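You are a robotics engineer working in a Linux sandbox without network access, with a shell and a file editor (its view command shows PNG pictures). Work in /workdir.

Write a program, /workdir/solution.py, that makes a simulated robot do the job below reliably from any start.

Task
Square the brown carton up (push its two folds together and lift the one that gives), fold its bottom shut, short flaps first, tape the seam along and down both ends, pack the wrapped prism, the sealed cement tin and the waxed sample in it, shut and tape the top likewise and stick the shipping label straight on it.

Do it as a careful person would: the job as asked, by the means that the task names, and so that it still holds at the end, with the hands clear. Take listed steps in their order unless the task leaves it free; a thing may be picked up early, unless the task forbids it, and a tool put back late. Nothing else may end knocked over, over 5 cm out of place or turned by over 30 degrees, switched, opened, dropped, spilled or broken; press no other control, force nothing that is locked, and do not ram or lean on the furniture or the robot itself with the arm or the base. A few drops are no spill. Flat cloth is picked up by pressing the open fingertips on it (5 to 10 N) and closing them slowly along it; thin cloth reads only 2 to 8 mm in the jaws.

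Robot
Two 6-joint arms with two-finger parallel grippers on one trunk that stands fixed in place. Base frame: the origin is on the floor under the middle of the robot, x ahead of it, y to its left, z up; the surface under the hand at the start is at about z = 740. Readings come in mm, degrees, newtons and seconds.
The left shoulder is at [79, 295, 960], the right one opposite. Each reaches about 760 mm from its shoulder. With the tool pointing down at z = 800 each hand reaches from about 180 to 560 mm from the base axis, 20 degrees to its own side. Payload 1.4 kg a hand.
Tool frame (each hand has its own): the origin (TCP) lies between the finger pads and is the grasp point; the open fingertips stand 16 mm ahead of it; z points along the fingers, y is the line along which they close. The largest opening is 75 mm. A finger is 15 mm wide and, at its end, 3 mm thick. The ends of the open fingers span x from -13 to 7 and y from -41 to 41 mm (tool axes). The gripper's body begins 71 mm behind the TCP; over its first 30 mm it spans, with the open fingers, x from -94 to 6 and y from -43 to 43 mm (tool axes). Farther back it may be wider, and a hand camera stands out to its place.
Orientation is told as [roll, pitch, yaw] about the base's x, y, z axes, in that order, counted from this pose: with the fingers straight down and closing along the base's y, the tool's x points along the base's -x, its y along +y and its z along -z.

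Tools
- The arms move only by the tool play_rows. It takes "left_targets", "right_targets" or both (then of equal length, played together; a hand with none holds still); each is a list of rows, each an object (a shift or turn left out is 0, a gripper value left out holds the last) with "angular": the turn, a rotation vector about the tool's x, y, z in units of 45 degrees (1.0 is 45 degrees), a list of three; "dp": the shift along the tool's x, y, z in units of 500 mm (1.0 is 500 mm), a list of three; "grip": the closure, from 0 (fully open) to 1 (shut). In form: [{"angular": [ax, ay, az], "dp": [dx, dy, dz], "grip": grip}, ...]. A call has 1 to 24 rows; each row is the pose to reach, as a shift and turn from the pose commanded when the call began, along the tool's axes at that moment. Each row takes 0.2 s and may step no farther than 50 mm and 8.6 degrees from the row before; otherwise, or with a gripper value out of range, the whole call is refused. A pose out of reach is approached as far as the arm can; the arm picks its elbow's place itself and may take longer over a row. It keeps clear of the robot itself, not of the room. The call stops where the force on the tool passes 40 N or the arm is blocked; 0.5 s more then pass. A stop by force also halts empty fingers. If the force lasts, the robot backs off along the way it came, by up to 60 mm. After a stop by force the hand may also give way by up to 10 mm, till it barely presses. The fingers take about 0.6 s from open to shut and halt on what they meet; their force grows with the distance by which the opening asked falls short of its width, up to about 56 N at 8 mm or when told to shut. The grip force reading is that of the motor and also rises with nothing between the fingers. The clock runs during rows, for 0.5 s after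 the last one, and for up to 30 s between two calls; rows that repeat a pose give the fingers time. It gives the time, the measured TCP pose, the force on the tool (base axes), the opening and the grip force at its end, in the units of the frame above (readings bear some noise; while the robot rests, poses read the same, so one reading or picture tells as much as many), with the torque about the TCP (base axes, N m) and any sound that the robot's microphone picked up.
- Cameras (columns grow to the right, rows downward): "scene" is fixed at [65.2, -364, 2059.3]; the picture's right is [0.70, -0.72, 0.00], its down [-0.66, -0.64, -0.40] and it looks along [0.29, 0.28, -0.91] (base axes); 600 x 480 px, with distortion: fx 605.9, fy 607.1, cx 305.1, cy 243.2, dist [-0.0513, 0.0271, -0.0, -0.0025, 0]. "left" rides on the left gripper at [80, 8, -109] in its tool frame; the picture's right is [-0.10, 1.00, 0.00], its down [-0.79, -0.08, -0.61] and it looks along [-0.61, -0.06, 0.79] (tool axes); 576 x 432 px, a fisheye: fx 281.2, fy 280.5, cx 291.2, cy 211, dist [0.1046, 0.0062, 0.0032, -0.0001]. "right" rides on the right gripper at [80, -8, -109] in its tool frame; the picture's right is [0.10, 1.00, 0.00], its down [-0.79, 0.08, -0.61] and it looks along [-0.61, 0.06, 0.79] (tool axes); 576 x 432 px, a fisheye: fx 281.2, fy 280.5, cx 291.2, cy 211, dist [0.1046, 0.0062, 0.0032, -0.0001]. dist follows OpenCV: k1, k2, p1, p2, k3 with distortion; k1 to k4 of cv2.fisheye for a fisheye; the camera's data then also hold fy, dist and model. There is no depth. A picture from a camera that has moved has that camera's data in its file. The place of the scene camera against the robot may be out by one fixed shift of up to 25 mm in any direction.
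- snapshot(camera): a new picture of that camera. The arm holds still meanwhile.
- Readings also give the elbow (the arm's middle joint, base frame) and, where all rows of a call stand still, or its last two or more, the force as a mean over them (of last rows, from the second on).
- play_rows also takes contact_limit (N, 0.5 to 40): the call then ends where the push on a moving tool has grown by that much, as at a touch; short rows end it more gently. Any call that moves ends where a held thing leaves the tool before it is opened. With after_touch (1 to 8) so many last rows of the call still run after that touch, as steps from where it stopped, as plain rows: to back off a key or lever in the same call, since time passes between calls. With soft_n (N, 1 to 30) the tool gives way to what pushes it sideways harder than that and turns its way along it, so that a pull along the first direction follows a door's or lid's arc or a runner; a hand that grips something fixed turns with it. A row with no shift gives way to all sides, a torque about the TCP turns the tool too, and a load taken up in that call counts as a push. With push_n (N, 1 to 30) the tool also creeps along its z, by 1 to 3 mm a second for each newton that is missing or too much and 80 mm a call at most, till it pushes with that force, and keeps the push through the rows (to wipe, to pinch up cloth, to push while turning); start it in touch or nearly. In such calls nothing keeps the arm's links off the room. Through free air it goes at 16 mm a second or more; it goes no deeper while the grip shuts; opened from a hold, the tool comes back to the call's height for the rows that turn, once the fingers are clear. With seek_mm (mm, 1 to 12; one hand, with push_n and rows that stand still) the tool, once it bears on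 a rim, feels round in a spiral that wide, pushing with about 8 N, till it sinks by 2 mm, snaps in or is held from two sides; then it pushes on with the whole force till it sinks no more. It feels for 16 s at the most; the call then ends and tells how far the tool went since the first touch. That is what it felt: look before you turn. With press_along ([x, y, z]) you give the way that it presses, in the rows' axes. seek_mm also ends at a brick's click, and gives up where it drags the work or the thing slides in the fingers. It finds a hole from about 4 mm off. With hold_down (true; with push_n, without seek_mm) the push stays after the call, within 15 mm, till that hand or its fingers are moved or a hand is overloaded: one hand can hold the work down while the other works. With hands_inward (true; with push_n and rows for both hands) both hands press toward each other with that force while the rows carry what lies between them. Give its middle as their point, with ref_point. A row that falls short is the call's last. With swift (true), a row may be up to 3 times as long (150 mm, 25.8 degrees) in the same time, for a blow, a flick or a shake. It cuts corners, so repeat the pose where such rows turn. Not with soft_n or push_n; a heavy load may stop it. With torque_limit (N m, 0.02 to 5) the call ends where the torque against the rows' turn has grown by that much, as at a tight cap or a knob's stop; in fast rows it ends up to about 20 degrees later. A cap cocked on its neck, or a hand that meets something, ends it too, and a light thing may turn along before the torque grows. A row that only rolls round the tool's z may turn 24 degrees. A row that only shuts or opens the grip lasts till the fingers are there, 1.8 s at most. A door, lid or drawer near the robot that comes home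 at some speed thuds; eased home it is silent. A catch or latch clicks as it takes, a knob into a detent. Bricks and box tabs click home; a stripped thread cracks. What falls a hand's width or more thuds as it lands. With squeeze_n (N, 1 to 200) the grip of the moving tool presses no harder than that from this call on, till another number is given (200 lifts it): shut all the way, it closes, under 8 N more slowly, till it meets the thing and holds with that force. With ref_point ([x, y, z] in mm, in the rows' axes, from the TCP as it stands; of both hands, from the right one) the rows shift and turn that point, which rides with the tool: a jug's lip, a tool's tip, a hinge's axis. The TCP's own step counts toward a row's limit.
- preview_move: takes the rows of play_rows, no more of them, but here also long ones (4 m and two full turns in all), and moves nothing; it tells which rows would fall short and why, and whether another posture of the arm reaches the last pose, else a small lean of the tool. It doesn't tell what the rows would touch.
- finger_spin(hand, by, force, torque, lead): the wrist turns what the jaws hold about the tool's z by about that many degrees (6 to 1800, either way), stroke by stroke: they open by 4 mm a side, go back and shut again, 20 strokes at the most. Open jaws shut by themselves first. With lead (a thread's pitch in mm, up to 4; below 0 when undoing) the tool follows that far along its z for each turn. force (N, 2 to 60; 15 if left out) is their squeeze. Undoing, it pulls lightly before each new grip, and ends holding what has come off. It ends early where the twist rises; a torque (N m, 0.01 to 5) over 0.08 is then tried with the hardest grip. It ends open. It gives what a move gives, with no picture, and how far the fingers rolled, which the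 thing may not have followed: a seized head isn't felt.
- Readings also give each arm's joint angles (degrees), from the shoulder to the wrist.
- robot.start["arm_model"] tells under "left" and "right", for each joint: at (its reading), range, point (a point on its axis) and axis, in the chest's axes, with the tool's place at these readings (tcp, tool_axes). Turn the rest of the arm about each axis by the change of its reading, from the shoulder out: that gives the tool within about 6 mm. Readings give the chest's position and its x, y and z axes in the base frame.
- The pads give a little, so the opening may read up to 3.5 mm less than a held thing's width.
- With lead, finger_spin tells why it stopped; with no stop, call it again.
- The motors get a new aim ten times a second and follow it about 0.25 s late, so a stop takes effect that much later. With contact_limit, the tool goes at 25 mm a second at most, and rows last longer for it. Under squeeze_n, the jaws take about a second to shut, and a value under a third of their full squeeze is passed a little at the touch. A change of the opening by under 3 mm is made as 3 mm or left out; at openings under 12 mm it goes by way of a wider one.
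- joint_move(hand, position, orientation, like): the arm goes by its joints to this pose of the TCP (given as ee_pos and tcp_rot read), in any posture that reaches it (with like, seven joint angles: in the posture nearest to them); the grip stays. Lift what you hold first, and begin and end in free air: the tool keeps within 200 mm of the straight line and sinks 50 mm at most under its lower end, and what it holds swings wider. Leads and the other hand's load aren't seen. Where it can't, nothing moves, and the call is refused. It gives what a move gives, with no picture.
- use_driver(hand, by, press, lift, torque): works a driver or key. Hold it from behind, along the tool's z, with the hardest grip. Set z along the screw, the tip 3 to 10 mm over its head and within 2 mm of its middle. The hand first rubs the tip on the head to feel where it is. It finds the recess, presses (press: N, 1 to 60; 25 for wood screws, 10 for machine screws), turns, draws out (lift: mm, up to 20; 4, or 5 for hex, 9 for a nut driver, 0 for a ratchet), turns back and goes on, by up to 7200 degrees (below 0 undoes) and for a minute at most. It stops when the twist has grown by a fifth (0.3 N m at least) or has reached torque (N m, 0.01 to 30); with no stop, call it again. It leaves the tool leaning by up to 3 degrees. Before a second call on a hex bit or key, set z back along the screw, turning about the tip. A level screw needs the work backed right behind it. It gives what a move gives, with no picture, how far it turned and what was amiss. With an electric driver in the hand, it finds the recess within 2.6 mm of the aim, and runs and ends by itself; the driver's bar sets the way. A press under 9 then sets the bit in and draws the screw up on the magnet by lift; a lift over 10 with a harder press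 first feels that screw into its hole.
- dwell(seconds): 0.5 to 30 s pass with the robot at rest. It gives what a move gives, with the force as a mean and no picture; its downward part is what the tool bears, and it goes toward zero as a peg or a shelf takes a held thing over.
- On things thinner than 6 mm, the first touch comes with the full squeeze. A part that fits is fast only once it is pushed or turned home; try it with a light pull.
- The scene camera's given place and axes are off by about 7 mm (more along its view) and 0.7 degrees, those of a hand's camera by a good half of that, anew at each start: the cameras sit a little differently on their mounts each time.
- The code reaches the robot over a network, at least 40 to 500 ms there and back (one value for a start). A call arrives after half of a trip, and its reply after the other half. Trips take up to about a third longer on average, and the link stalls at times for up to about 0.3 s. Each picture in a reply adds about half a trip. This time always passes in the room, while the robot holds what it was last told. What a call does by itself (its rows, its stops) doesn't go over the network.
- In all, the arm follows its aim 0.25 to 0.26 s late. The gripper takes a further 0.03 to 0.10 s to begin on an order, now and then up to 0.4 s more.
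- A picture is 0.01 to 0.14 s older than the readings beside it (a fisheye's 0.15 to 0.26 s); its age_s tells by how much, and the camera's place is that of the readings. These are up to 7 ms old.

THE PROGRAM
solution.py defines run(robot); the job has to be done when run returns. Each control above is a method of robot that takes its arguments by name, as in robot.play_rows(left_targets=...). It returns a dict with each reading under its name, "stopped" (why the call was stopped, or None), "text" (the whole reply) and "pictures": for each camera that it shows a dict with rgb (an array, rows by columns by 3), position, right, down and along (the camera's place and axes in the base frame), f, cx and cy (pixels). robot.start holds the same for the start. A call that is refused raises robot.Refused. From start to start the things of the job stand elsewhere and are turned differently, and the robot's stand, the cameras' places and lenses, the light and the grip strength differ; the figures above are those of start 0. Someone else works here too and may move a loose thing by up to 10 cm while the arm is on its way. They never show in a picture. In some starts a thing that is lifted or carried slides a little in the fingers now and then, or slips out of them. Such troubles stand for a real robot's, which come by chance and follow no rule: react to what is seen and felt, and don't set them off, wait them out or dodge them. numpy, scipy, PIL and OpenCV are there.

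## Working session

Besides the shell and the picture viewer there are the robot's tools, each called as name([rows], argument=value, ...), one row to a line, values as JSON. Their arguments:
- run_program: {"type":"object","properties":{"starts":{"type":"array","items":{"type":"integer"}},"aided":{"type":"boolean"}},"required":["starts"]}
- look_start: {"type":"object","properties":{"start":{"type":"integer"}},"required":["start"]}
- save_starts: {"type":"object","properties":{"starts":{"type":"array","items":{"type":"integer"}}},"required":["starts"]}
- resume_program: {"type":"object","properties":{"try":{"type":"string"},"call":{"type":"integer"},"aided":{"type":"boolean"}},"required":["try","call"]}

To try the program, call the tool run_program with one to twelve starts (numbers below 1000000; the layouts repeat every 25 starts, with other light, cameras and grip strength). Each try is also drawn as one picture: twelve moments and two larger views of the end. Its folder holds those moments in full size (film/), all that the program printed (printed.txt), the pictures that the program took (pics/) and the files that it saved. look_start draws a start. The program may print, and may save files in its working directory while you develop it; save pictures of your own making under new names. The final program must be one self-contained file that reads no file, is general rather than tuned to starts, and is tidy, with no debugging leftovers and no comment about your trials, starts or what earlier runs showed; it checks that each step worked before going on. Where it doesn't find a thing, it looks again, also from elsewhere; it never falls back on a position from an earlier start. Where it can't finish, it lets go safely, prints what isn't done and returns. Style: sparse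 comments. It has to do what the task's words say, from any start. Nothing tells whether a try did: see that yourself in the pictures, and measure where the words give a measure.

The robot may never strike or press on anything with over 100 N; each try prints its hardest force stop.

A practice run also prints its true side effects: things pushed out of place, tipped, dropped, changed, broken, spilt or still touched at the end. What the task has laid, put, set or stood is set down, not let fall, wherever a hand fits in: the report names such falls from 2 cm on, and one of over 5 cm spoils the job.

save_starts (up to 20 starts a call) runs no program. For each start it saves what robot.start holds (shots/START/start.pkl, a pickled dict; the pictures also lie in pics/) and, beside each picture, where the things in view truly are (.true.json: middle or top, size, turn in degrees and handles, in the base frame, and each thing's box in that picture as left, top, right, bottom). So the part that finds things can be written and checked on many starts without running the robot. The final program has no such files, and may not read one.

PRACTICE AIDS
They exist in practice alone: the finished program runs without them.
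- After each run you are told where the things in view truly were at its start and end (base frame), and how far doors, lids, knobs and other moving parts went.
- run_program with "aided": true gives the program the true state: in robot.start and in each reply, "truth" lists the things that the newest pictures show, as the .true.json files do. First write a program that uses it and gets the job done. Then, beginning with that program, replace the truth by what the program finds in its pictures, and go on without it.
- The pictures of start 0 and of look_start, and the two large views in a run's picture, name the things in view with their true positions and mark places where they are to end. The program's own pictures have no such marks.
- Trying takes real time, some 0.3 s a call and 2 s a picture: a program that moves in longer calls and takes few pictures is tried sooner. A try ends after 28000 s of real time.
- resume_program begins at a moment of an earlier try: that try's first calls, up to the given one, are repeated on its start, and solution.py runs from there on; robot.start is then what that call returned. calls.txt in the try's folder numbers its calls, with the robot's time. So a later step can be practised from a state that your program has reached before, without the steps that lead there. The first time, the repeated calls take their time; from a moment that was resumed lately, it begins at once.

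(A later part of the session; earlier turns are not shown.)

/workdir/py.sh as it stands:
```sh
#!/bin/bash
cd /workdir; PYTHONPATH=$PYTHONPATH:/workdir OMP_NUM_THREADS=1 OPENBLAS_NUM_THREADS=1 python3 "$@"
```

```bash
cd /workdir && cat src/57_move.py
```

```text
PALM = np.array([(x, 0, -71, 0) for x in range(-94, 7, 10)], float)
LYING_PLACE = vec(450, -90)
PACKING_PLACE = {"left": (415, 45, -105), "right": (440, -310, -90)}


def footing(rig, thing, T, spare=(), fee=5):
    """The cost of a place for a thing: near the table's edge or near other things. Those to spare can be moved off."""
    lowest = moved(T, wire(thing.boxes))
    overhang = -min(rig.inland(p) for p in lowest[lowest[:, 2] < TABLE + 5][::2])
    brink = max(0, (62 if thing is rig.carton else 42) - rig.inland(apply(T, thing.middle)))
    if brink > 12 and T is not thing.T:
        return math.inf
    cost = 2 * brink + max(0, overhang) / 6 * (thing is not rig.gun)
    for other in rig.loose(thing):
        wanted = 40 if other in rig.items else 30
        least = min(thing.distance(thing.T, other) - 3, 14)
        way = [blend(thing.T, T, t) for t in (0.25, 0.5, 0.75) if thing not in rig.items]
        apart = thing.distance(T, other)
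        if other in spare:
            cost += fee * (apart < wanted or any(thing.distance(P, other) < least for P in way))
        elif apart < least or any(thing.distance(P, other) < least for P in way):
            return math.inf
        else:
            cost += max(0, wanted - apart) / 3
    return cost


def find_place(at, usuals, spread, ground, cost, most=120):
    """The best place near the usual ones (x, y, heading), and its cost. `ground` is quick to reckon, `cost` is slow."""
    def total(steps):
        T = at(*(steps * spread))
        fee = ((steps - centres) ** 2).sum(1).min() / 2 + ground(T)
        return (fee + cost(T), T) if fee < best[0] else NO_PLAN

    centres, best, tried, since = np.divide(usuals, spread), NO_PLAN, [vec(999, 999, 999)], 0
    heap = sorted((np.dot(steps, steps) / 2, False, tuple(centre + steps)) for centre in centres for steps in itertools.product(range(-7, 8), repeat=3))
    while heap and heap[0][0] < best[0] and len(tried) < most and since < 6 + best[0]:
        fee, grounded_yet, steps = heapq.heappop(heap)
        if np.abs(np.subtract(tried, steps)).sum(1).min() < 1.5:
            continue
        if not grounded_yet:
            heapq.heappush(heap, (fee + ground(at(*np.multiply(steps, spread))), True, steps))
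            continue
        tried.append(vec(*steps))
        found = total(tried[-1])
        if found[0] < best[0]:
            best, start = found, tried[-1]
        since += best is not NO_PLAN
    for step in [size * way for size in (0.7, -0.7, 0.35, -0.35) for way in np.eye(3)] if best is not NO_PLAN else []:
        found = total(start + step)
        if found[0] < best[0]:
            best, start = found, start + step
    return best


def position(rig, cost, usuals, mover, enough):
    """Brings the carton to where the next step costs little. mover(rig, goal, things) gives a cost and the move."""
    carton, fixed, spread = rig.carton, rig.things(rig.carton, *rig.items), (18, 28, 8)

    def ground(T):
        return footing(rig, carton, T, rig.items)

    def moving(T):
        return mover(rig, T, fixed)[0] / 2

    def halfway(goal):
        way = find_place(carton.at, [(*goal[:2, 3], heading(goal))], spread, ground, moving, 400)
        if carton.T[2, 2] < 0.9 and way[0] > 60:
            facing = wrap(170 - atan2d(carton.T[1, 2], carton.T[0, 2]))
            way = cheapest([way, find_place(lambda *x: nudged(carton.T, x), [(*(LYING_PLACE - carton.T[:2, 3]), facing)], spread, ground,
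                                            lambda T: total_of(lambda: moving(T), lambda: min(30, standing_up(rig, carton, T, goal, fixed)[0])), 400)])
        require(min(way[0], here) < math.inf, "the carton is out of reach")
        return way[1]

    for patience in (6, 15, 25, 35, 45, 55, 65, 999):
        standing = carton.T[2, 2] > 0.9
        here = ground(carton.T) + cost(rig, carton.T, fixed) if standing else math.inf
        log("position", cost.__name__, where(carton.T), "here", round(min(here, 999)))  # dev
        if here < enough + patience:
            return
        there, goal = find_place(carton.at, usuals, spread, ground, lambda T: total_of(lambda: cost(rig, T, fixed), lambda: min(moving(T), 25)))
        log("   goal", goal is not None and where(goal), round(min(there, 999)))  # dev
        if goal is None or here < ground(goal) + cost(rig, goal, fixed) + patience:
            break
        enough = ground(goal) + cost(rig, goal, fixed)
        if moving(goal) > 25:
            goal = halfway(goal)
            if goal is None:
                return
            log("   via", where(goal))  # dev
        make_room(rig, [blend(carton.T, goal, t) for t in np.linspace(0, 1, 6)])
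        move = mover(rig, goal, rig.things(carton))[1]
        require(move, "the carton cannot be moved")
        rig.guesses = [goal]
        move()
        carton.T, rig.guesses = goal, [carton.T]
        rig.review()
    require(here < math.inf, "no place for the carton is in reach")


def total_of(*costs):
    """The sum of costs that are reckoned only while it is finite."""
    total = 0.0
    for cost in costs:
        total += cost() if total < math.inf else 0
    return total


def from_above(T):
    return [shifted(T, UP * 65), T]


def hold_for(rig, hand, thing, grasps, *places, things=None):
    """The best of the grasps for taking or setting the thing at each of the places."""
    options = [(cost + abs(rig.arm[hand].solve(places[0] @ grasp)[0][5]) / 60, sum((from_above(T @ grasp) for T in places), []), grasp)
               for cost, grasp in grasps]
    return choose(rig, hand, options, things or rig.things(thing), min(75, thing.width + 22), least=4)


def take(rig, hand, thing, grasp):
    arm, opening = rig.arm[hand], min(75, thing.width + 26)
    rig.park(rig.other(hand).hand)
    rig.travel(hand, from_above(thing.T @ grasp)[0], rig.things(), opening=opening, rest=2)
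    P = rig.sight(hand, thing) @ grasp
    rig.go(hand, shifted(P, UP * 45), mm=12)
    rig.trim(hand)
    rig.go(hand, P, mm=10)
    rig.grip(hand, 0)
    log("   took", thing.name, arm.opening)  # dev
    require(thing.fills(arm.opening), f"the {thing.name} is not in the jaws")
    arm.hold(thing, grasp)
    thing.loose = False


def set_down(rig, hand, T):
    """Lowers the held thing from just above its place and lets go."""
    arm = rig.arm[hand]
    thing, P = arm.held, T @ arm.grasp
    rig.go(hand, P, mm=9, deg=4, rest=2)
    arm.hold(None)
    thing.T, thing.loose = T, True
    rig.grip(hand, min(75, thing.width + 26))
    rig.go(hand, from_above(P)[0], mm=15)


def bring_over(rig, hand, T):
    arm = rig.arm[hand]
    rig.travel(hand, from_above(T @ arm.grasp)[0], rig.things(), speed=0.7)
    rig.trim(hand)


def draw(rig, thing, cost):
    """Draws a thing toward a place of lower cost, with a fingertip pressed on its top."""
    def total(pull):
        return total_of(lambda: sum(footing(rig, thing, shifted(thing.T, pull * t)) for t in (0.2, 0.6, 1)) / 3, lambda: cost(shifted(thing.T, pull)))

    dice, press = rig.dice(), 6 + 1.5 * thing.weight
    pull = min((rz(turn) @ (far, 0, 0) for turn in range(0, 360, 20) for far in (40, 80, 130)), key=total)
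    tips = [tip_on(apply(thing.T, thing.crown) - unit(pull) * 6, leaning(dice, -UP, 45), -UP) for _ in range(600)]
    options = [(30 * (1 + T[2, 2]), [shifted(T, UP * 30), T, shifted(T, pull)], T) for T in tips]
    _, T, hand = min((choose(rig, h, options, rig.things(thing), 0) + (h,) for h in HANDS), key=lambda plan: plan[0])
    require(T is not None and total(pull) < math.inf, f"the {thing.name} is out of reach")
    rig.park(rig.other(hand).hand)
    rig.travel(hand, shifted(T, UP * 30), rig.things(), opening=0)
    rig.watch(hand)
    rig.trim(hand)
    rig.go(hand, T, mm=7)
    steps = [(0, k / 3, 0) for k in (1, 2, 3)] + [(t, 1, 1) for t in np.linspace(0, 1, 16)] + [(1, k / 2, 0) for k in (2, 1, 0)]
    rig.run({hand: [shifted(T, pull * t) for t, _, _ in steps]},
            push={hand: [unit(pull) * 0.35 * (press + thing.weight) * ahead - UP * press * down for _, down, ahead in steps]})
    rig.go(hand, shifted(T, pull + UP * 40), mm=15)
    thing.T, before = shifted(thing.T, pull), thing.T
    rig.find(thing, rig.overview(), before)
    log("drawn", thing.name, where(before), where(thing.T))  # dev


def loosen(rig, item):
    """Draws an item that lies too far off, or too near to other things, to where it can be taken."""
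    def cost(T):
        taking = min(hold_for(rig, h, item, item.grasps(), T)[0] for h in HANDS)
        return min(taking, 60 + min(norm((T[:3, 3] - arm_base(h))[:2]) for h in HANDS) / 5)

    for _ in range(3):
        if cost(item.T) > 90:
            draw(rig, item, cost)


def item_mover(rig, item, T, things):
    return min((hold_for(rig, h, item, item.grasps(), item.T, T, things=things) + (h,) for h in HANDS), key=lambda plan: plan[0])


def item_place(rig, item, cost, spare=()):
    """The best place on the table that an item can be brought to, if need be once those to spare have been moved."""
    things = rig.things(item, *spare)
    usuals = [(*spot, heading(item.T)) for spot in ((430, 280), (470, -60), (420, -450))]
    return find_place(item.at, usuals, (26, 32, 16), lambda T: footing(rig, item, T, spare),
                      lambda T: total_of(lambda: cost(T), lambda: item_mover(rig, item, T, things)[0]), 600)


def shift_item(rig, item, goal):
    require(goal is not None, f"no room for the {item.name}")
    _, grasp, hand = item_mover(rig, item, goal, rig.things(item))
    require(grasp is not None, f"the {item.name} is out of reach")
    log("shift", item.name, hand, where(item.T), "to", where(goal), round(_))  # dev
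    take(rig, hand, item, grasp)
    rig.go(hand, from_above(rig.arm[hand].goal)[0], mm=12)
    bring_over(rig, hand, goal)
    set_down(rig, hand, goal)
    rig.find(item, rig.overview())


def make_room(rig, track, *zones, but=None):
    """Moves the items out of the carton's track and out of the zones, at best to where they are handy for the packing."""
    bodies = [body for T in track for body in rig.carton.body(T)]
    bay = Box(on_table(*PACKING_PLACE[rig.packer]), -HALF * 1.1, HALF * 1.1)

    def cost(item, T):
        balls = moved(T, item.balls)
        if room(balls, bodies + list(zones)) < 32:
            return math.inf
        picking = hold_for(rig, "left", item, item.grasps(item.tilts, [0]), T, things=rig.things(rig.carton, item) + bodies[-1:])[0]
        crowding = sum(max(0, far - room(balls, near)) / mm for near, far, mm in ((bodies, 130, 8), ([bay], 60, 5), (rig.gun.body(), 110, 10)))
        return crowding + min(12, picking) + max(0, 100 - T[1, 3]) / 10

    def misplaced(item):
        apart = [room(moved(item.T, item.balls), [body]) for body in bodies]
        return apart[-1] < min(25, apart[0] - 3) or min(apart) < min(14, apart[0] - 3) or room(moved(item.T, item.balls), zones) < 0

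    waiting = [item for item in rig.items if item.loose and item is not but and misplaced(item)]
    while waiting:
        item = min(waiting, key=lambda item: min(hold_for(rig, h, item, item.grasps(), item.T)[0] for h in HANDS) - 12 * bool(item.period))
        loosen(rig, item)
        shift_item(rig, item, item_place(rig, item, functools.partial(cost, item))[1])
        waiting.remove(item)


def bearing(carton, hand):
    """Where a fingertip can bear on the carton at best and at worst, and its force, in the carton's frame."""
    up = carton.T[2, :3]
    if isinstance(carton, Blank):
        return *np.array({"left": ((-60, 0, 6), (0, -105, 7)), "right": ((200, 0, 13), (120, -105, 13))}[hand]), -UP * 13
    if up[2] > 0.9:
        return vec(SIDE[hand] * 92, 0, LID), vec(SIDE[hand] * 75, -60, LID), -UP * (9.5 + carton.weight / 2)
    out = min((np.cross(up, UP), np.cross(UP, up)), key=lambda side: SIDE[hand] * carton.T[1, :3] @ side)
    return (out + 0.3 * up) * HALF, (out + 0.7 * up) * HALF, -out * 5


def dragging(rig, goal, things):
    """Slides the carton with a fingertip of each hand: on its top if it is flat or shut, against its sides if it lies."""
    carton, start, dice = rig.carton, rig.carton.T, rig.dice()
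    spin, bearings = heading(goal @ inv(start)), {h: bearing(carton, h) for h in HANDS}

    def press(h, t):
        return rz(spin * t) @ start[:3, :3] @ bearings[h][2]

    def hold(h, spot, R, t, off=0.0):
        inward = unit(press(h, t))
        return tip_on(apply(blend(start, goal, t), spot) - inward * off, rz(spin * t) @ R, inward)

    def options(h):
        (best, worst, _), inward = bearings[h], unit(press(h, 0))
        for _ in range(700 if isinstance(carton, Blank) else 200):
            spot, R = best + (worst - best) * dice.random(3), leaning(dice, unit(inward - 0.7 * UP), 42)
            way = functools.partial(hold, h, spot, R)
            if R[:, 2] @ inward > 0.55:
                yield norm(spot - best) / 15 + 8 * (1 - R[:, 2] @ inward), itertools.starmap(way, ((0, 30), (0, 0), (0.5, 0), (1, 0), (1, 30))), way

    def play(steps, rest=1):
        """Steps are (time along the way, distance off, share of the press, share of the pull). Gives how far the fingertips lag."""
        def pull(h, t):
            return unit((ways[h](t + 0.01) - ways[h](t))[:3, 3]) * 0.3 * (carton.weight / 2 - press(h, t)[2]) + extra[h]

        rig.run({h: [ways[h](t, off) for t, off, _, _ in steps] for h in HANDS}, rest=rest,
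                push={h: [pull(h, t) * ahead + press(h, t) * firm for t, _, firm, ahead in steps] for h in HANDS})
        return {h: (apply(arm.goal, TIP) - apply(arm.now, TIP) + FLEX * pull(h, steps[-1][0]) * steps[-1][3]) * (1, 1, 0) for h, arm in rig.arm.items()}

    def move():
        for h in HANDS:
            rig.travel(h, ways[h](0, 30), rig.things(), opening=0)
        rig.watch(*HANDS)
        n = 2 + int(max(gap(ways[h](0), ways[h](1))[0] for h in HANDS) / 10)
        landed = play([(0, z, 0, 0) for z in (20, 12, 6, 2, 0)] + [(0, 0, 0.5, 0), (0, 0, 1, 0)], 2)
        for part in np.array_split(np.linspace(0, 1, n), 1 + n // 6) + [[1]] * 4:
            lags = play([(t, 0, 1, 1) for t in part])
            if part[-1] == 1 and max(norm(lags[h] - landed[h]) for h in HANDS) < 2.5:
                break
            extra.update({h: limited(extra[h] + 0.8 * arm.force_for(lags[h] - landed[h]), 6) for h, arm in rig.arm.items()})
        log("   dragged", *[f"{ints(lags[h] - landed[h])} {extra[h]}" for h in HANDS])  # dev
        play([(1, 0, 1, 0.5), (1, 0, 1, 0), (1, 0, 0.5, 0), (1, 0, 0, 0), (1, 12, 0, 0), (1, 30, 0, 0)])

    extra = dict.fromkeys(HANDS, np.zeros(3))
    cost, ways = choose_pair(rig, options, things)
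    return cost, ways and move


def pinch(B, side, along, slant, flip, angle=0.0, back=0.0, radius=63):
    """Pose of a hand that pinches an upper flap so far along its edge; at a slant of 90 it comes from that end."""
    F, edge = flap_frame(B, 1, SIDES[side], min(angle, 76)), flap_frame(B, 1, SIDES[side], angle)
    R = edge[:3, :3] @ axes((0, -sind(slant), -cosd(slant)), y=(flip, 0, 0))
    return place(apply(F, (0, along, radius)), R, (-3, 0, back))


def take_flap(rig, hand, *poses):
    """Brings the open jaws round a flap at the first pose and shuts them at the last."""
    arm = rig.arm[hand]
    rig.travel(hand, poses[0] @ pose((0, 0, -45)), rig.things(), opening=38 if len(poses) == 1 else 50)
    rig.watch(hand)
    rig.trim(hand, within=5)
    rig.go(hand, *poses, mm=10)
    if len(poses) > 1: trace(rig, "raised"); rig.look(hand)  # dev
    rig.grip(hand, 0)
    require(1.2 < arm.opening < 6, "the flap is not in the jaws")
    arm.hold(rig.carton)


def leave_flap(rig, hand):
    arm = rig.arm[hand]
    arm.hold(None)
    rig.run({hand: [arm.goal @ pose((0, 0, -back)) for back in (0, 0, 0, 10, 25, 45)]}, {hand: 32})


def sliding(B, goal, at, weight):
    """The wrench, about the point `at`, that makes a carton of this weight slide from B to the goal."""
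    feet = apply(B, [(x, y, 0) for x in (-70, 70) for y in (-45, 45)])
    ways = apply(goal @ inv(B), feet) - feet
    forces = ways / (np.linalg.norm(ways, axis=1)[:, None] + 1e-6) * 0.45 * weight / 4
    return np.r_[forces.sum(0), 0, 0, np.cross(feet - at, forces)[:, 2].sum() / 1000]


def pinches(carton, side, track):
    """Options for holding a flap along the carton's track."""
    rest = [[carton_body(T, carton.bottom, HEIGHT / 2)] + [p for k, p in enumerate(flap_plates(T, 1, carton.upper, 30)) if k != side] for T in track]
    spots = list(itertools.product((-50, 0, 50) if side > 1 else (0,), range(-60, 61, 15)))
    if carton.upper[side] > 20:
        spots += [(end * 100, end * slant) for end in (1, -1) for slant in range(45, 106, 10)]
    for (along, slant), flip in itertools.product(spots, (1, -1)):
        grasp = pinch(pose(), side, along, slant, flip, carton.upper[side])
        if room(moved(grasp, PALM), [flap_plates(pose(), 1, carton.upper)[side]]) < 8:
            continue
        poses = [(T @ grasp, near) for T, near in zip(track, rest)]
        yield abs(slant) / 15 + abs(along) / 30 + 6 * (side < 2), poses + [(poses[-1][0] @ pose((0, 0, -45)), rest[-1])], grasp


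def carrying(rig, goal, things):
    """Slides the carton by an upper flap or, if it lies with its flaps out of reach, by its sides."""
    carton, start = rig.carton, rig.carton.T
    if start[2, 2] < 0.9 < goal[2, 2]:
        return standing_up(rig, carton, start, goal, things)

    def move():
        take_flap(rig, hand, start @ grasp)
        way = [start] + between(start, goal, 8, 3)
        forces = [sliding(a, b, (a @ grasp)[:3, 3], carton.weight) for a, b in zip(way, way[1:])]
        rig.run({hand: [T @ grasp for T in way + [goal] * 2]}, push={hand: [forces[0] / 2, *forces, forces[-1], np.zeros(6)]}, rest=2)
        leave_flap(rig, hand)

    options = [(cost, [poses[0][0] @ pose((0, 0, -45))] + poses, grasp) for side in range(2 * (carton.upper != OPEN), 4)
               for cost, poses, grasp in pinches(carton, side, [blend(start, goal, t) for t in (0, 0.33, 0.67, 1)])]
    cost, grasp, hand = min((choose(rig, h, options, things, 36) + (h,) for h in HANDS), key=lambda plan: plan[0])
    if grasp is None:
        return dragging(rig, goal, things) if start[2, 2] < 0.9 else NO_PLAN
    return cost, move


def standing_up(rig, carton, start, goal, things):
    """Stands the lying carton up by a flap. Where the wrist cannot lie level, the open jaws first raise the flap."""
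    highest = max(range(4), key=lambda side: start[2, :3] @ SIDES[side])
    heel, axis = apply(start, -SIDES[highest] * HALF - UP * carton.bottom), np.cross(start[:3, 2], UP)

    def raised(angle):
        return turned(start, rotvec(axis * angle), heel)

    def track(rise, t, up):
        return shifted(grounded(blend(raised(rise), goal, t), carton.bottom), UP * up * (25 + 10 * sind(180 * t)))

    def raising(rise, grasp, count):
        return [pose((raised(a) @ grasp)[:3, 3], (raised(rise) @ grasp)[:3, :3]) for a in np.linspace(0, rise, count if rise else 1)]

    def options():
        for rise, side in [(0, side) for side in range(4)] + [(20, highest), (35, highest)]:
            way = [track(rise, t, 0 < t < 1) for t in (0, 0.25, 0.5, 0.75, 1)]
            tight = min(room(moved(T, wire(carton.boxes)), things) for T in way)
            if tight > -8:
                for cost, poses, grasp in pinches(carton, side, way):
                    first = raising(rise, grasp, 1)[0]
                    yield cost + rise / 8 + max(0, 28 - tight, 43 - 4 * tight), [first @ pose((0, 0, -45)), first] + poses, (rise, grasp)

    def move():
        rise, grasp = way
        log("   stand", hand, rise, ints(grasp[:3, 3]), grasp[:3, 2], round(cost))  # dev
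        take_flap(rig, hand, *raising(rise, grasp, 8))
        steps = ([(0, k / 4) for k in range(1, 5)] + [(t, 1) for t in np.linspace(0, 1, len(between(raised(rise), goal, 12, 4)))]
                 + [(1, k / 6) for k in range(6, -1, -1)])
        poses = [track(rise, *step) for step in steps]
        loads = [min(1, 2 * up) * carton.weight * np.r_[UP, np.cross(UP, T[:3, :3] @ grasp[:3, 3]) / 1000] for T, (_, up) in zip(poses, steps)]
        rig.run({hand: [T @ grasp for T in poses]}, push={hand: loads}, rest=2)
        trace(rig, "stood")  # dev
        leave_flap(rig, hand)

    ways = list(options())
    cost, way, hand = min((choose(rig, h, ways, things, 40) + (h,) for h in HANDS), key=lambda plan: plan[0])
    return cost, way and move
```

```bash
cd /workdir && cat mk.sh final.sh brief.sh dryall.sh && cat src/80_job.py && ls runs | tail -20
```

```text
#!/bin/bash
# mk.sh LAST_STEP [markK.pkl [experiment.py]] -> solution.py (dev build)
cd /workdir
cat src/[1-8]*.py exp/common.py exp/lib.py > solution.py; echo "LAST=${1:-99}" >> solution.py
[ -n "$2" ] && python3 -c "import base64,zlib;print('SAVED='+repr(base64.b64encode(zlib.compress(open('$2','rb').read()))))" >> solution.py
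[ -n "$3" ] && cat $3 >> solution.py; python3 -m py_compile solution.py
#!/bin/bash
# final.sh -> solution.py without development lines; lists unused / undefined names
cd /workdir
cat src/[1-8]*.py | grep -v '# dev$' > solution.py
python3 - <<'PY'
import ast, builtins, re, collections
s=open('solution.py').read(); t=ast.parse(s)
words=collections.Counter(re.findall(r'[A-Za-z_]\w*',s))
defs=set()
for n in ast.walk(t):
    if isinstance(n,(ast.FunctionDef,ast.ClassDef)): defs.add(n.name)
    elif isinstance(n,ast.Name) and isinstance(n.ctx,ast.Store): defs.add(n.id)
    elif isinstance(n,ast.arg): defs.add(n.arg)
    elif isinstance(n,ast.alias): defs.add((n.asname or n.name).split('.')[0])
    elif isinstance(n,ast.ExceptHandler) and n.name: defs.add(n.name)
    elif isinstance(n,ast.Attribute) and isinstance(n.ctx,ast.Store): defs.add(n.attr)
print('unused',sorted(d for d in defs if words[d]<2 and d not in('run','__init__')))
print('undefined',sorted({n.id for n in ast.walk(t) if isinstance(n,ast.Name) and n.id not in defs and not hasattr(builtins,n.id)}))
print(len(s.splitlines()),'lines, longest',max(map(len,s.splitlines())))
PY
#!/bin/bash
# brief.sh N : troubles of the last N runs
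for R in $(ls -d /workdir/runs/* | sort -V | tail -${1:-1}); do echo "# $(basename $R)"; awk '/^== /{s=$2} /TROUBLE|FAILED|DONE|Error|MOVED|!!/{sub(/^(rip |snap |click |thud )+/,""); print s": "$0}' $R/log.txt | cut -c1-${W:-170} | head -${N:-12}; done
#!/bin/bash
# dryall.sh [layouts...] : dry runs on both CPUs
cd /workdir; L=${@:-$(ls lay | sed 's/.pkl//' | sort -n)}
echo $L | xargs -n1 -P2 sh -c './py.sh dry.py -v $0 > /tmp/dry_$0.txt 2>&1; tail -1 /tmp/dry_$0.txt' | sort -n | uniq | cut -c1-${W:-230}


STEPS = [("measuring the arms", Cell.calibrate), ("finding the things", Cell.survey), ("squaring the carton", square),
         ("folding the short bottom flaps", fold_short), ("folding the long bottom flaps", fold_long), ("taping the bottom", tape),
         ("turning the carton over", tip_over), ("packing the prism", lambda rig: pack(rig, 0)),
         ("packing the tin", lambda rig: pack(rig, 1)), ("packing the sample", lambda rig: pack(rig, 2)),
         ("folding the short top flaps", fold_short), ("folding the long top flaps", fold_long),
         ("taping the top", tape), ("sticking the label on", label), ("putting the tape gun back", return_gun),
         ("taking the hands clear", Cell.park)]


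def withdraw(rig, hand):
    """Takes a hand out of the work; what it carries goes back on the table."""
    arm = rig.arm[hand]
    thing = arm.held
    if thing and (arm.grasp is None or abs(arm.opening - thing.width) > 0.7 * thing.width):
        thing.loose = True
        arm.hold(None)
    if not arm.held:
        rig.grip(hand, min(75, arm.opening + 14))
    way = [arm.goal @ pose((0, 0, 0 if arm.held else -35))]
    while len(way) < 12 and room(arm.balls(arm.solve(way[-1])[0]), rig.things()) < 15 and arm.solve(shifted(way[-1], UP * 20))[1] > 0:
        way.append(shifted(way[-1], UP * 20))
    if room(arm.balls(), rig.things()) < 15:
        rig.go(hand, *way, mm=12)
    rig.resync(hand)
    if arm.held and thing is not rig.label:
        bring_over(rig, hand, thing.T)
        set_down(rig, hand, thing.T)


def let_go(rig):
    for h in HANDS:
        rig.resync(h)
    rig.run({h: [arm.q] for h, arm in rig.arm.items()})
    for h in HANDS:
        withdraw(rig, h)
    rig.park()


def attempt(rig, step):
    """Does a step, and after a setback looks at everything anew and tries again."""
    for again in range(9):
        try:
            if again:
                let_go(rig)
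                if rig.gun.home is not None:
                    rig.survey()
            step(rig)
            return True
        except (Trouble, rig.robot.Refused) as trouble:
            print("setback:", trouble)
            dev_trouble(rig, trouble)  # dev
            rig.setbacks += 1
    return False


def run(robot):
    rig = Cell(robot)
    for k, (_, step) in enumerate(STEPS):
        if not attempt(rig, step):
            attempt(rig, let_go)
            print("not done:", ", ".join(name for name, _ in STEPS[k:]))
            return
    print("done")
143_start132
144_start133
144_start134
144_start135
144_start138
144_start157
145_start134
146_start134
146_start139
146_start140
146_start141
146_start142
146_start143
147_start142
148_start142
148_start144
148_start145
148_start146
148_start147
148_start148
```

```bash
cd /workdir && ./mk.sh 4 && cat exp/common.py | head -120
```

```text
import pickle, json, time, traceback, sys, types, base64, zlib
np.set_printoptions(precision=1,suppress=True,linewidth=220)
def ints(v): return ' '.join(str(int(round(x))) for x in v)
def where(T): return f"({ints([*T[:2,3],heading(T)])})" if abs(T[2,2])>.9 else f"({ints(T[:3,3])} z->{atan2d(T[1,2],T[0,2]):.0f})"
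_M=types.ModuleType('sol'); sys.modules['sol']=_M
for _c in(Arm,Blank,Carton,Item,Gun,Feeder,Label,Leaflet,Box,Drum,Balls): _c.__module__='sol'; setattr(_M,_c.__name__,_c)
def freeze(rig,**extra): return pickle.dumps(({k:v for k,v in vars(rig).items() if k!='robot' and not callable(v)},extra))
def thaw(rig,data):
    d,extra=pickle.loads(data); fresh=rig.items; vars(rig).update(d)
    for a in rig.arm.values(): a.set_error(a.error)
    for a,b in zip(rig.items,fresh): a.tilts=b.tilts; a.slot=b.slot; a.packed=a.packed is not None and a.packed is not False
    if rig.packer is None and rig.gun.home is not None: rig.packer='left' if rig.inland((450,260))>45 else 'right'; rig.tin_end=-SIDE[rig.packer]
    if isinstance(rig.carton,Blank) and not hasattr(rig.carton,'tries'): rig.carton.tries=0
    return extra
NAMES={'tape gun':'red tape gun','label feeder':'shipping label','leaflet':'carton leaflet','label':'shipping label'}
def truth_box(N):
    th=90
    for k in('left','right','back'):
        if f'brown carton {k} wall' in N: th=N[f'brown carton {k} wall']['now']; th=180-th if k=='back' else th
    c=75*cosd(th); W={'front':vec(-c,76.75*sind(th),0),'back':vec(c,-76.75*sind(th),0),'left':vec(-111.75,0,0),'right':vec(111.75,0,0)}; P=[];Q=[]
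    for k,w in W.items():
        n='brown carton' if k=='front' else f'brown carton {k} wall'
        if n in N: P.append(w); Q.append(N[n]['centre'])
        for e,s in(('top',1),('bottom',-1)):
            n=f'brown carton {k} {e} flap'
            if n in N: P.append(w+UP*s*(50 if k in('front','back') else 46.5)); Q.append(N[n]['pivot'])
    if len(P)<4: return None,th
    P,Q=np.array(P),np.array(Q); R=Rotation.align_vectors(Q-Q.mean(0),P-P.mean(0))[0].as_matrix()
    return place(Q.mean(0),R,P.mean(0)),th
def true_pose(thing,T):
    if isinstance(thing,Blank):
        if 'brown carton' not in T: return None
        t=T['brown carton']; a=t['centre']; b=T.get('brown carton back wall',{}).get('pivot')
        return on_table(a[0],a[1],atan2d(b[1]-a[1],b[0]-a[0]) if b and thing.corner<40 else t['yaw'])
    if isinstance(thing,Carton):
        B=truth_box(T)[0]
        return None if B is None else min((B@pose(R=R) for R in(np.eye(3),rx(180),ry(180),rz(180))),key=lambda P:gap(P,thing.T)[1])
    t=T.get(NAMES.get(thing.name,thing.name))
    if t and thing.name!='leaflet': return pose(t['handles'][0] if 'handles' in t else t['centre'],rz(t['yaw']))
    if t: return thing.at(*t['centre'][:2],t['yaw'])
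def off(thing,T,P):
    if T is None or P is None: return '?'
    D=inv(P)@T; return ints([*D[:3,3],wrap(heading(D),thing.period) if thing.period else 0])
def flaps(N): return '/'.join(' '.join(str(round(N[n]['now'])) if n in N else '-' for k in('right','left','front','back') for n in[f'brown carton {k} {e} flap']) for e in('bottom','top'))
```

run_program(starts=[146], aided=true)

```text
start 146: the program ran to its end; ended at 636 s after 292 calls; force stops 0; side effects: none; picture: runs/149_start146/film.png
truly, at the start (base frame, mm): brown carton middle [467.0, -141.0, 742.0], turned -103.0 degrees; wrapped prism middle [320.0, 113.0, 760.0], turned 85.0 degrees; brown carton inside top [424.0, -132.0, 818.0], turned -103.0 degrees; sealed cement tin middle [401.0, 42.0, 760.0], turned -87.0 degrees; waxed sample middle [513.0, 201.0, 760.0], turned 108.0 degrees; shipping label middle [539.0, 83.0, 815.0], turned -87.0 degrees; brown carton front bottom flap middle [380.0, -122.0, 742.0], turned to 0.0 degrees (shut 90.0, open 0.0); brown carton left bottom flap middle [392.0, -88.0, 748.0], turned to 0.0 degrees (shut 90.0, open 0.0); brown carton back bottom flap middle [347.0, -268.0, 751.0], turned to 0.0 degrees (shut 90.0, open 0.0); brown carton left wall middle [475.0, -107.0, 748.0], turned to 2.0 degrees (shut 90.0, open 0.0); brown carton back wall middle [434.0, -288.0, 751.0], turned to 178.0 degrees (shut 90.0, open 0.0); label feeder middle [565.0, 84.0, 777.0], turned -87.0 degrees; brown carton left top flap middle [558.0, -126.0, 748.0], turned to 0.0 degrees (shut 90.0, open 0.0); brown carton front top flap middle [554.0, -161.0, 742.0], turned to 0.0 degrees (shut 90.0, open 0.0); brown carton back top flap middle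 [521.0, -307.0, 751.0], turned to 0.0 degrees (shut 90.0, open 0.0)
truly, at the end (base frame, mm): brown carton middle [421.0, -196.0, 866.0], turned -27.0 degrees; wrapped prism middle [350.0, 332.0, 760.0], turned 77.0 degrees; brown carton inside top [455.0, -127.0, 911.0], turned -27.0 degrees; sealed cement tin middle [433.0, 280.0, 760.0], turned -82.0 degrees; waxed sample middle [513.0, 201.0, 760.0], turned 108.0 degrees; shipping label middle [539.0, 83.0, 815.0], turned -87.0 degrees; red tape gun middle [482.0, -536.0, 769.0], turned 13.0 degrees; brown carton front bottom flap middle [433.0, -172.0, 944.0], turned to 44.6 degrees (shut 90.0, open 0.0)
truly, parts that move: brown carton front bottom flap turns from 90 (shut) to 0 (open) degrees: 0 at the start, -0.6 to 79.4 on the way, 44.6 at the end; brown carton left bottom flap turns from 90 (shut) to 0 (open) degrees: 0 at the start, 0 to 135.8 on the way, 87 at the end; brown carton back bottom flap turns from 90 (shut) to 0 (open) degrees: 0 at the start, -1.7 to 80.6 on the way, 41.5 at the end; brown carton left wall turns from 90 (shut) to 0 (open) degrees: 2 at the start, 2 to 135 on the way, 89.4 at the end; brown carton back wall turns from 90 (shut) to 0 (open) degrees: 178 at the start, 45 to 178 on the way, 90.6 at the end; brown carton left top flap turns from 90 (shut) to 0 (open) degrees: 0 at the start, 0 to 0.1 on the way, 0.1 at the end; brown carton front top flap turns from 90 (shut) to 0 (open) degrees: 0 at the start, 0 to 1 on the way, 0.9 at the end; brown carton back top flap turns from 90 (shut) to 0 (open) degrees: 0 at the start, 0 to 1 on the way, 0.6 at the end
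setback: stopped in row 6 (left hand): the held thing left the tool; the commanded pose is now the measured one
```

```bash
cd /workdir && cut -c1-200 runs/149_start146/log.txt | sed -n '/== 2/,$p' | head -80
```

```text
== 2 squaring the carton #38 t77 cpu23
position squaring_cost (467 -141 -103) here 999
   goal (376 -118 -76) 49
shift sealed cement tin left (401 40 -90) to (430 280 -84) 1
    own 42 sealed cement tin 0.89 (399 42 -90) err 0 -2 0 0
   took sealed cement tin 52.9
!! 66 ["left hand out of reach, approached as far as the arm can: row 1 (row 1: the arm would meet the robot's body; short by 3.0 mm and 1"]
!! 67 ["left hand out of reach, approached as far as the arm can: row 1 (row 1: the arm would meet the robot's body; short by 3.0 mm and 1"]
!! 68 ["left hand out of reach, approached as far as the arm can: row 1 (row 1: the arm would meet the robot's body; short by 3.0 mm and 1"]
   dragged -5 0 0 [-5.1  0.5  3.2] -7 -6 0 [-3.9 -4.3  1.4]
   desync left False 3
position squaring_cost (382 -113 -75) here 45
shift wrapped prism left (321 114 -95) to (352 333 -105) 1
    own 79 wrapped prism 0.89 (319 116 -95) err 3 1 0 0
   took wrapped prism 40.0
!! 85 ['stopped in row 6 (left hand): the held thing left the tool; the commanded pose is now the measured one']
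TROUBLE 85 stopped in row 6 (left hand): the held thing left the tool; the commanded pose is now the measured one ['square', 'make_room', 'shift_item', 'go']
position squaring_cost (382 -113 -75) here 50
   goal (376 -118 -76) 44
   dragged -2 0 0 [-1.6 -1.3 -0.1] -1 0 0 [-3.3 -3.2 -0.2]
position squaring_cost (379 -116 -76) here 47
shift wrapped prism left (328 112 -93) to (352 333 -104) 1
    own 114 wrapped prism 0.88 (326 115 -94) err 3 1 0 -1
   took wrapped prism 40.0
   clamp 1 2 0 F -17 -2 3 | -8 5 2 F 16 2 2 |
   clamp -1 1 -2 F -20 -1 17 | -14 15 5 F 21 -1 1 |
   pushed 13 #139 th 13 off -4 3 0 rot 0 0 1 0 0 0 0/0 0 0 -
   swing 46 -7 4 8 #141 th 50 off -4 1 0 rot 0 0 0 0 0 0 0/0 0 0 -
   apart 9
   swing 66 -12 1 5 #143 th 73 off -3 0 0 rot 0 0 -1 0 0 0 0/0 0 - 0
   apart 2
   swing 89 -13 1 -2 #145 th 99 off 3 0 0 rot 0 0 -1 0 0 0 0/0 0 0 -
   apart -10
   swing 95 0 2 -3 #147 th 101 off 6 1 0 rot 0 0 -1 0 0 0 0/0 0 - 0
   swing 141 26 0 9 #152 th 135 off 6 1 0 rot 0 0 -1 0 0 0 0/0 0 - 0
   swing 88 -1 -1 1 #155 th 92 off -5 1 0 rot 0 0 -1 0 0 0 0/0 - 0 0
== 3 folding the short bottom flaps #160 t315 cpu75 th 92 0 0 - 0/- 0 - -
position short_cost (379 -109 818 z->-167) here 999
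   goal (386 -114 -98) 40
   via (450 -118 818 z->157)
   dragged 2 4 0 [0.3 5.3 1.2] -1 -2 0 [-3.5 -4.5  1.9]
position short_cost (443 -114 818 z->155) here 999
   goal (380 -86 -101) 16
   stand right 20 3 77 112 [-0.5  0.  -0.9] 5
   raised #185 th 89 off 1 29 -28 rot -15 -1 0 0 0 0 0/0 0 1 0
   stood #190 th 88 off -4 53 65 rot -87 11 11 0 0 0 -2/0 0 - 0
position short_cost (387 -85 -101) here 7
   trued #201 th 89 off 1 -1 0 rot 0 0 1 0 0 0 -1/0 0 1 0
   left #204 th 89 off 1 -1 0 rot 0 0 1 0 1 0 -1/0 0 1 0
   in [3, 4] #219 th 89 off 0 0 0 rot 0 0 1 141 136 0 -1/0 - 0 1
== 4 folding the long bottom flaps #226 t490 cpu175 th 89 85 82 - -/0 - - -
position closing_cost (388 -85 -101) here 999
   goal (450 -128 -25) 31
position closing_cost (454 -124 -26) here 28
   turn 30 2 1 #252 th 87 off 2 1 0 rot 0 0 0 107 108 0 29/- 0 0 1
   turn 46 3 0 #254 th 87 off 2 0 0 rot 0 0 0 107 109 0 46/- 0 0 1
   turn 62 3 1 #256 th 87 off 2 0 0 rot 0 0 0 107 109 0 62/- 0 0 1
   turn 80 7 1 #258 th 87 off 3 0 0 rot 0 0 0 107 109 0 80/- 0 0 1
   turn 45 2 1 #261 th 88 off 3 -1 0 rot 0 0 0 107 109 0 46/- 0 0 1
   turn 30 2 1 #277 th 89 off 2 -1 0 rot 0 0 -1 87 85 29 42/- 0 0 1
   turn 46 3 1 #279 th 90 off 1 -1 0 rot 0 0 -1 86 87 46 42/- 0 0 1
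   turn 62 2 0 #281 th 89 off 1 -1 0 rot 0 0 0 88 88 62 42/- 0 1 1
   turn 80 4 1 #283 th 90 off 1 -1 0 rot 0 0 0 89 89 79 42/- 0 1 0
   turn 45 1 1 #286 th 89 off 2 0 0 rot 0 0 0 87 87 45 42/- 0 1 1
== 5 taping the bottom #292 t636 cpu206 th 90 - - 45 -/- - - -
```

```bash
cd /workdir && timeout 560 ./dryall.sh 0 21 9 12
```

```text
0 (371 -147 -84)18 (412 -75 -91)6 (456 -139 -28)25 G S S (363 -10 -105)44 (365 -17 -105)3 (500 -168 -72)18 (507 -203 -71)9 114s 884s
9 S (400 -123 -78)19 (400 -117 -81)7 (447 -136 -27)28 G S (375 28 -103)44 (380 24 -104)2 (476 -206 -68)15 (487 -250 -66)11 120s 864s
12 S S (362 -52 -91)33 (334 -17 -88)4 (397 -165 -31)40 G (344 47 -105)43 (342 40 -109)2 (445 -232 -63)12 (470 -267 -59)5 126s 894s
21 S S (380 -118 -75)41 (376 -111 -96)7 (458 -118 -23)28 G (338 65 -89)40 (336 58 -93)2 (463 -212 -68)15 (485 -249 -65)9 128s 887s
```

```bash
cd /workdir && ./final.sh && cp solution.py final_candidate_7.py && cat exp/endview.py && ls runs/148_start144 && cat runs/148_start144/printed.txt
```

```text
unused []
undefined []
2986 lines, longest 152
# endview.py RUN:lx,ly,rx,ry ... -> v/a.png: per run the top and both end walls as the program's last pictures show them
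import sys,os,json,numpy as np,cv2
from PIL import Image
def load(run,n):
    j=json.load(open(f'/workdir/runs/{run}/pics/{n}.json')); j['rgb']=np.array(Image.open(f'/workdir/runs/{run}/pics/{n}.png').convert('RGB')); j['n']=n; return j
def project(j,P):
    R=np.array([j['right'],j['down'],j['along']]); c=(P-np.array(j['position']))@R.T; k=j['dist']
    if j.get('model')=='fisheye':
        r=np.hypot(c[...,0],c[...,1])+1e-9; t=np.arctan2(r,c[...,2]); d=t*(1+k[0]*t**2+k[1]*t**4+k[2]*t**6+k[3]*t**8); x,y=c[...,0]/r*d,c[...,1]/r*d
    else:
        x,y=c[...,0]/c[...,2],c[...,1]/c[...,2]; r2=x*x+y*y; s=1+k[0]*r2+k[1]*r2*r2; x,y=x*s,y*s
    return np.stack([j['f']*x+j['cx'],j['fy']*y+j['cy']],-1)
def gaze(j,t,width,size,up=(0,0,1)):
    a=t-np.array(j['position']); a/=np.linalg.norm(a); r=np.cross(a,up); r/=np.linalg.norm(r); d=np.cross(a,r)
    s=(np.arange(size)/size-.5)*width
    im=cv2.remap(j['rgb'],project(j,t+s[None,:,None]*r+s[:,None,None]*d).astype(np.float32),None,cv2.INTER_CUBIC)
    im=(255*(im/255.)**.65).astype(np.uint8); cv2.putText(im,j['n'],(2,10),0,.35,(0,255,0)); return im
cols=[]
for arg in sys.argv[1:]:
    run,e=arg.split(':'); e=np.array(e.split(','),float).reshape(2,2); E=np.c_[e,[792,792]]; C=E.mean(0)
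    names=sorted({f.rsplit('.',1)[0] for f in os.listdir(f'/workdir/runs/{run}/pics')},key=lambda n:int(n.split('_')[0]))
    J=[load(run,n) for n in names[-int(os.environ.get('N',26)):]]
    sc=[j for j in J if 'scene' in j['n']][-1]
    ims=[gaze(sc,C+(0,0,50),280,180,np.cross(E[0]-E[1],(0,0,1)))]
    for p in E:
        n=(p-C)/np.linalg.norm(p-C)
        def q(j):
            v=np.array(j['position'])-p; px=project(j,p+np.array([(0,0,-20),(0,0,45)])); h,w=j['rgb'].shape[:2]
            return v@n/(v@v)*j['f']*((px>8).all() and (px<(w-8,h-8)).all())
        ims.append(gaze(max([j for k,j in enumerate(J[1:]) if 'scene' not in J[k]['n']],key=q),p,200,180))
    cols.append(np.vstack(ims))
Image.fromarray(np.hstack(cols)).save('/workdir/v/a.png')
calls.txt
film
film.png
pics
printed.txt
solution.py
done
```

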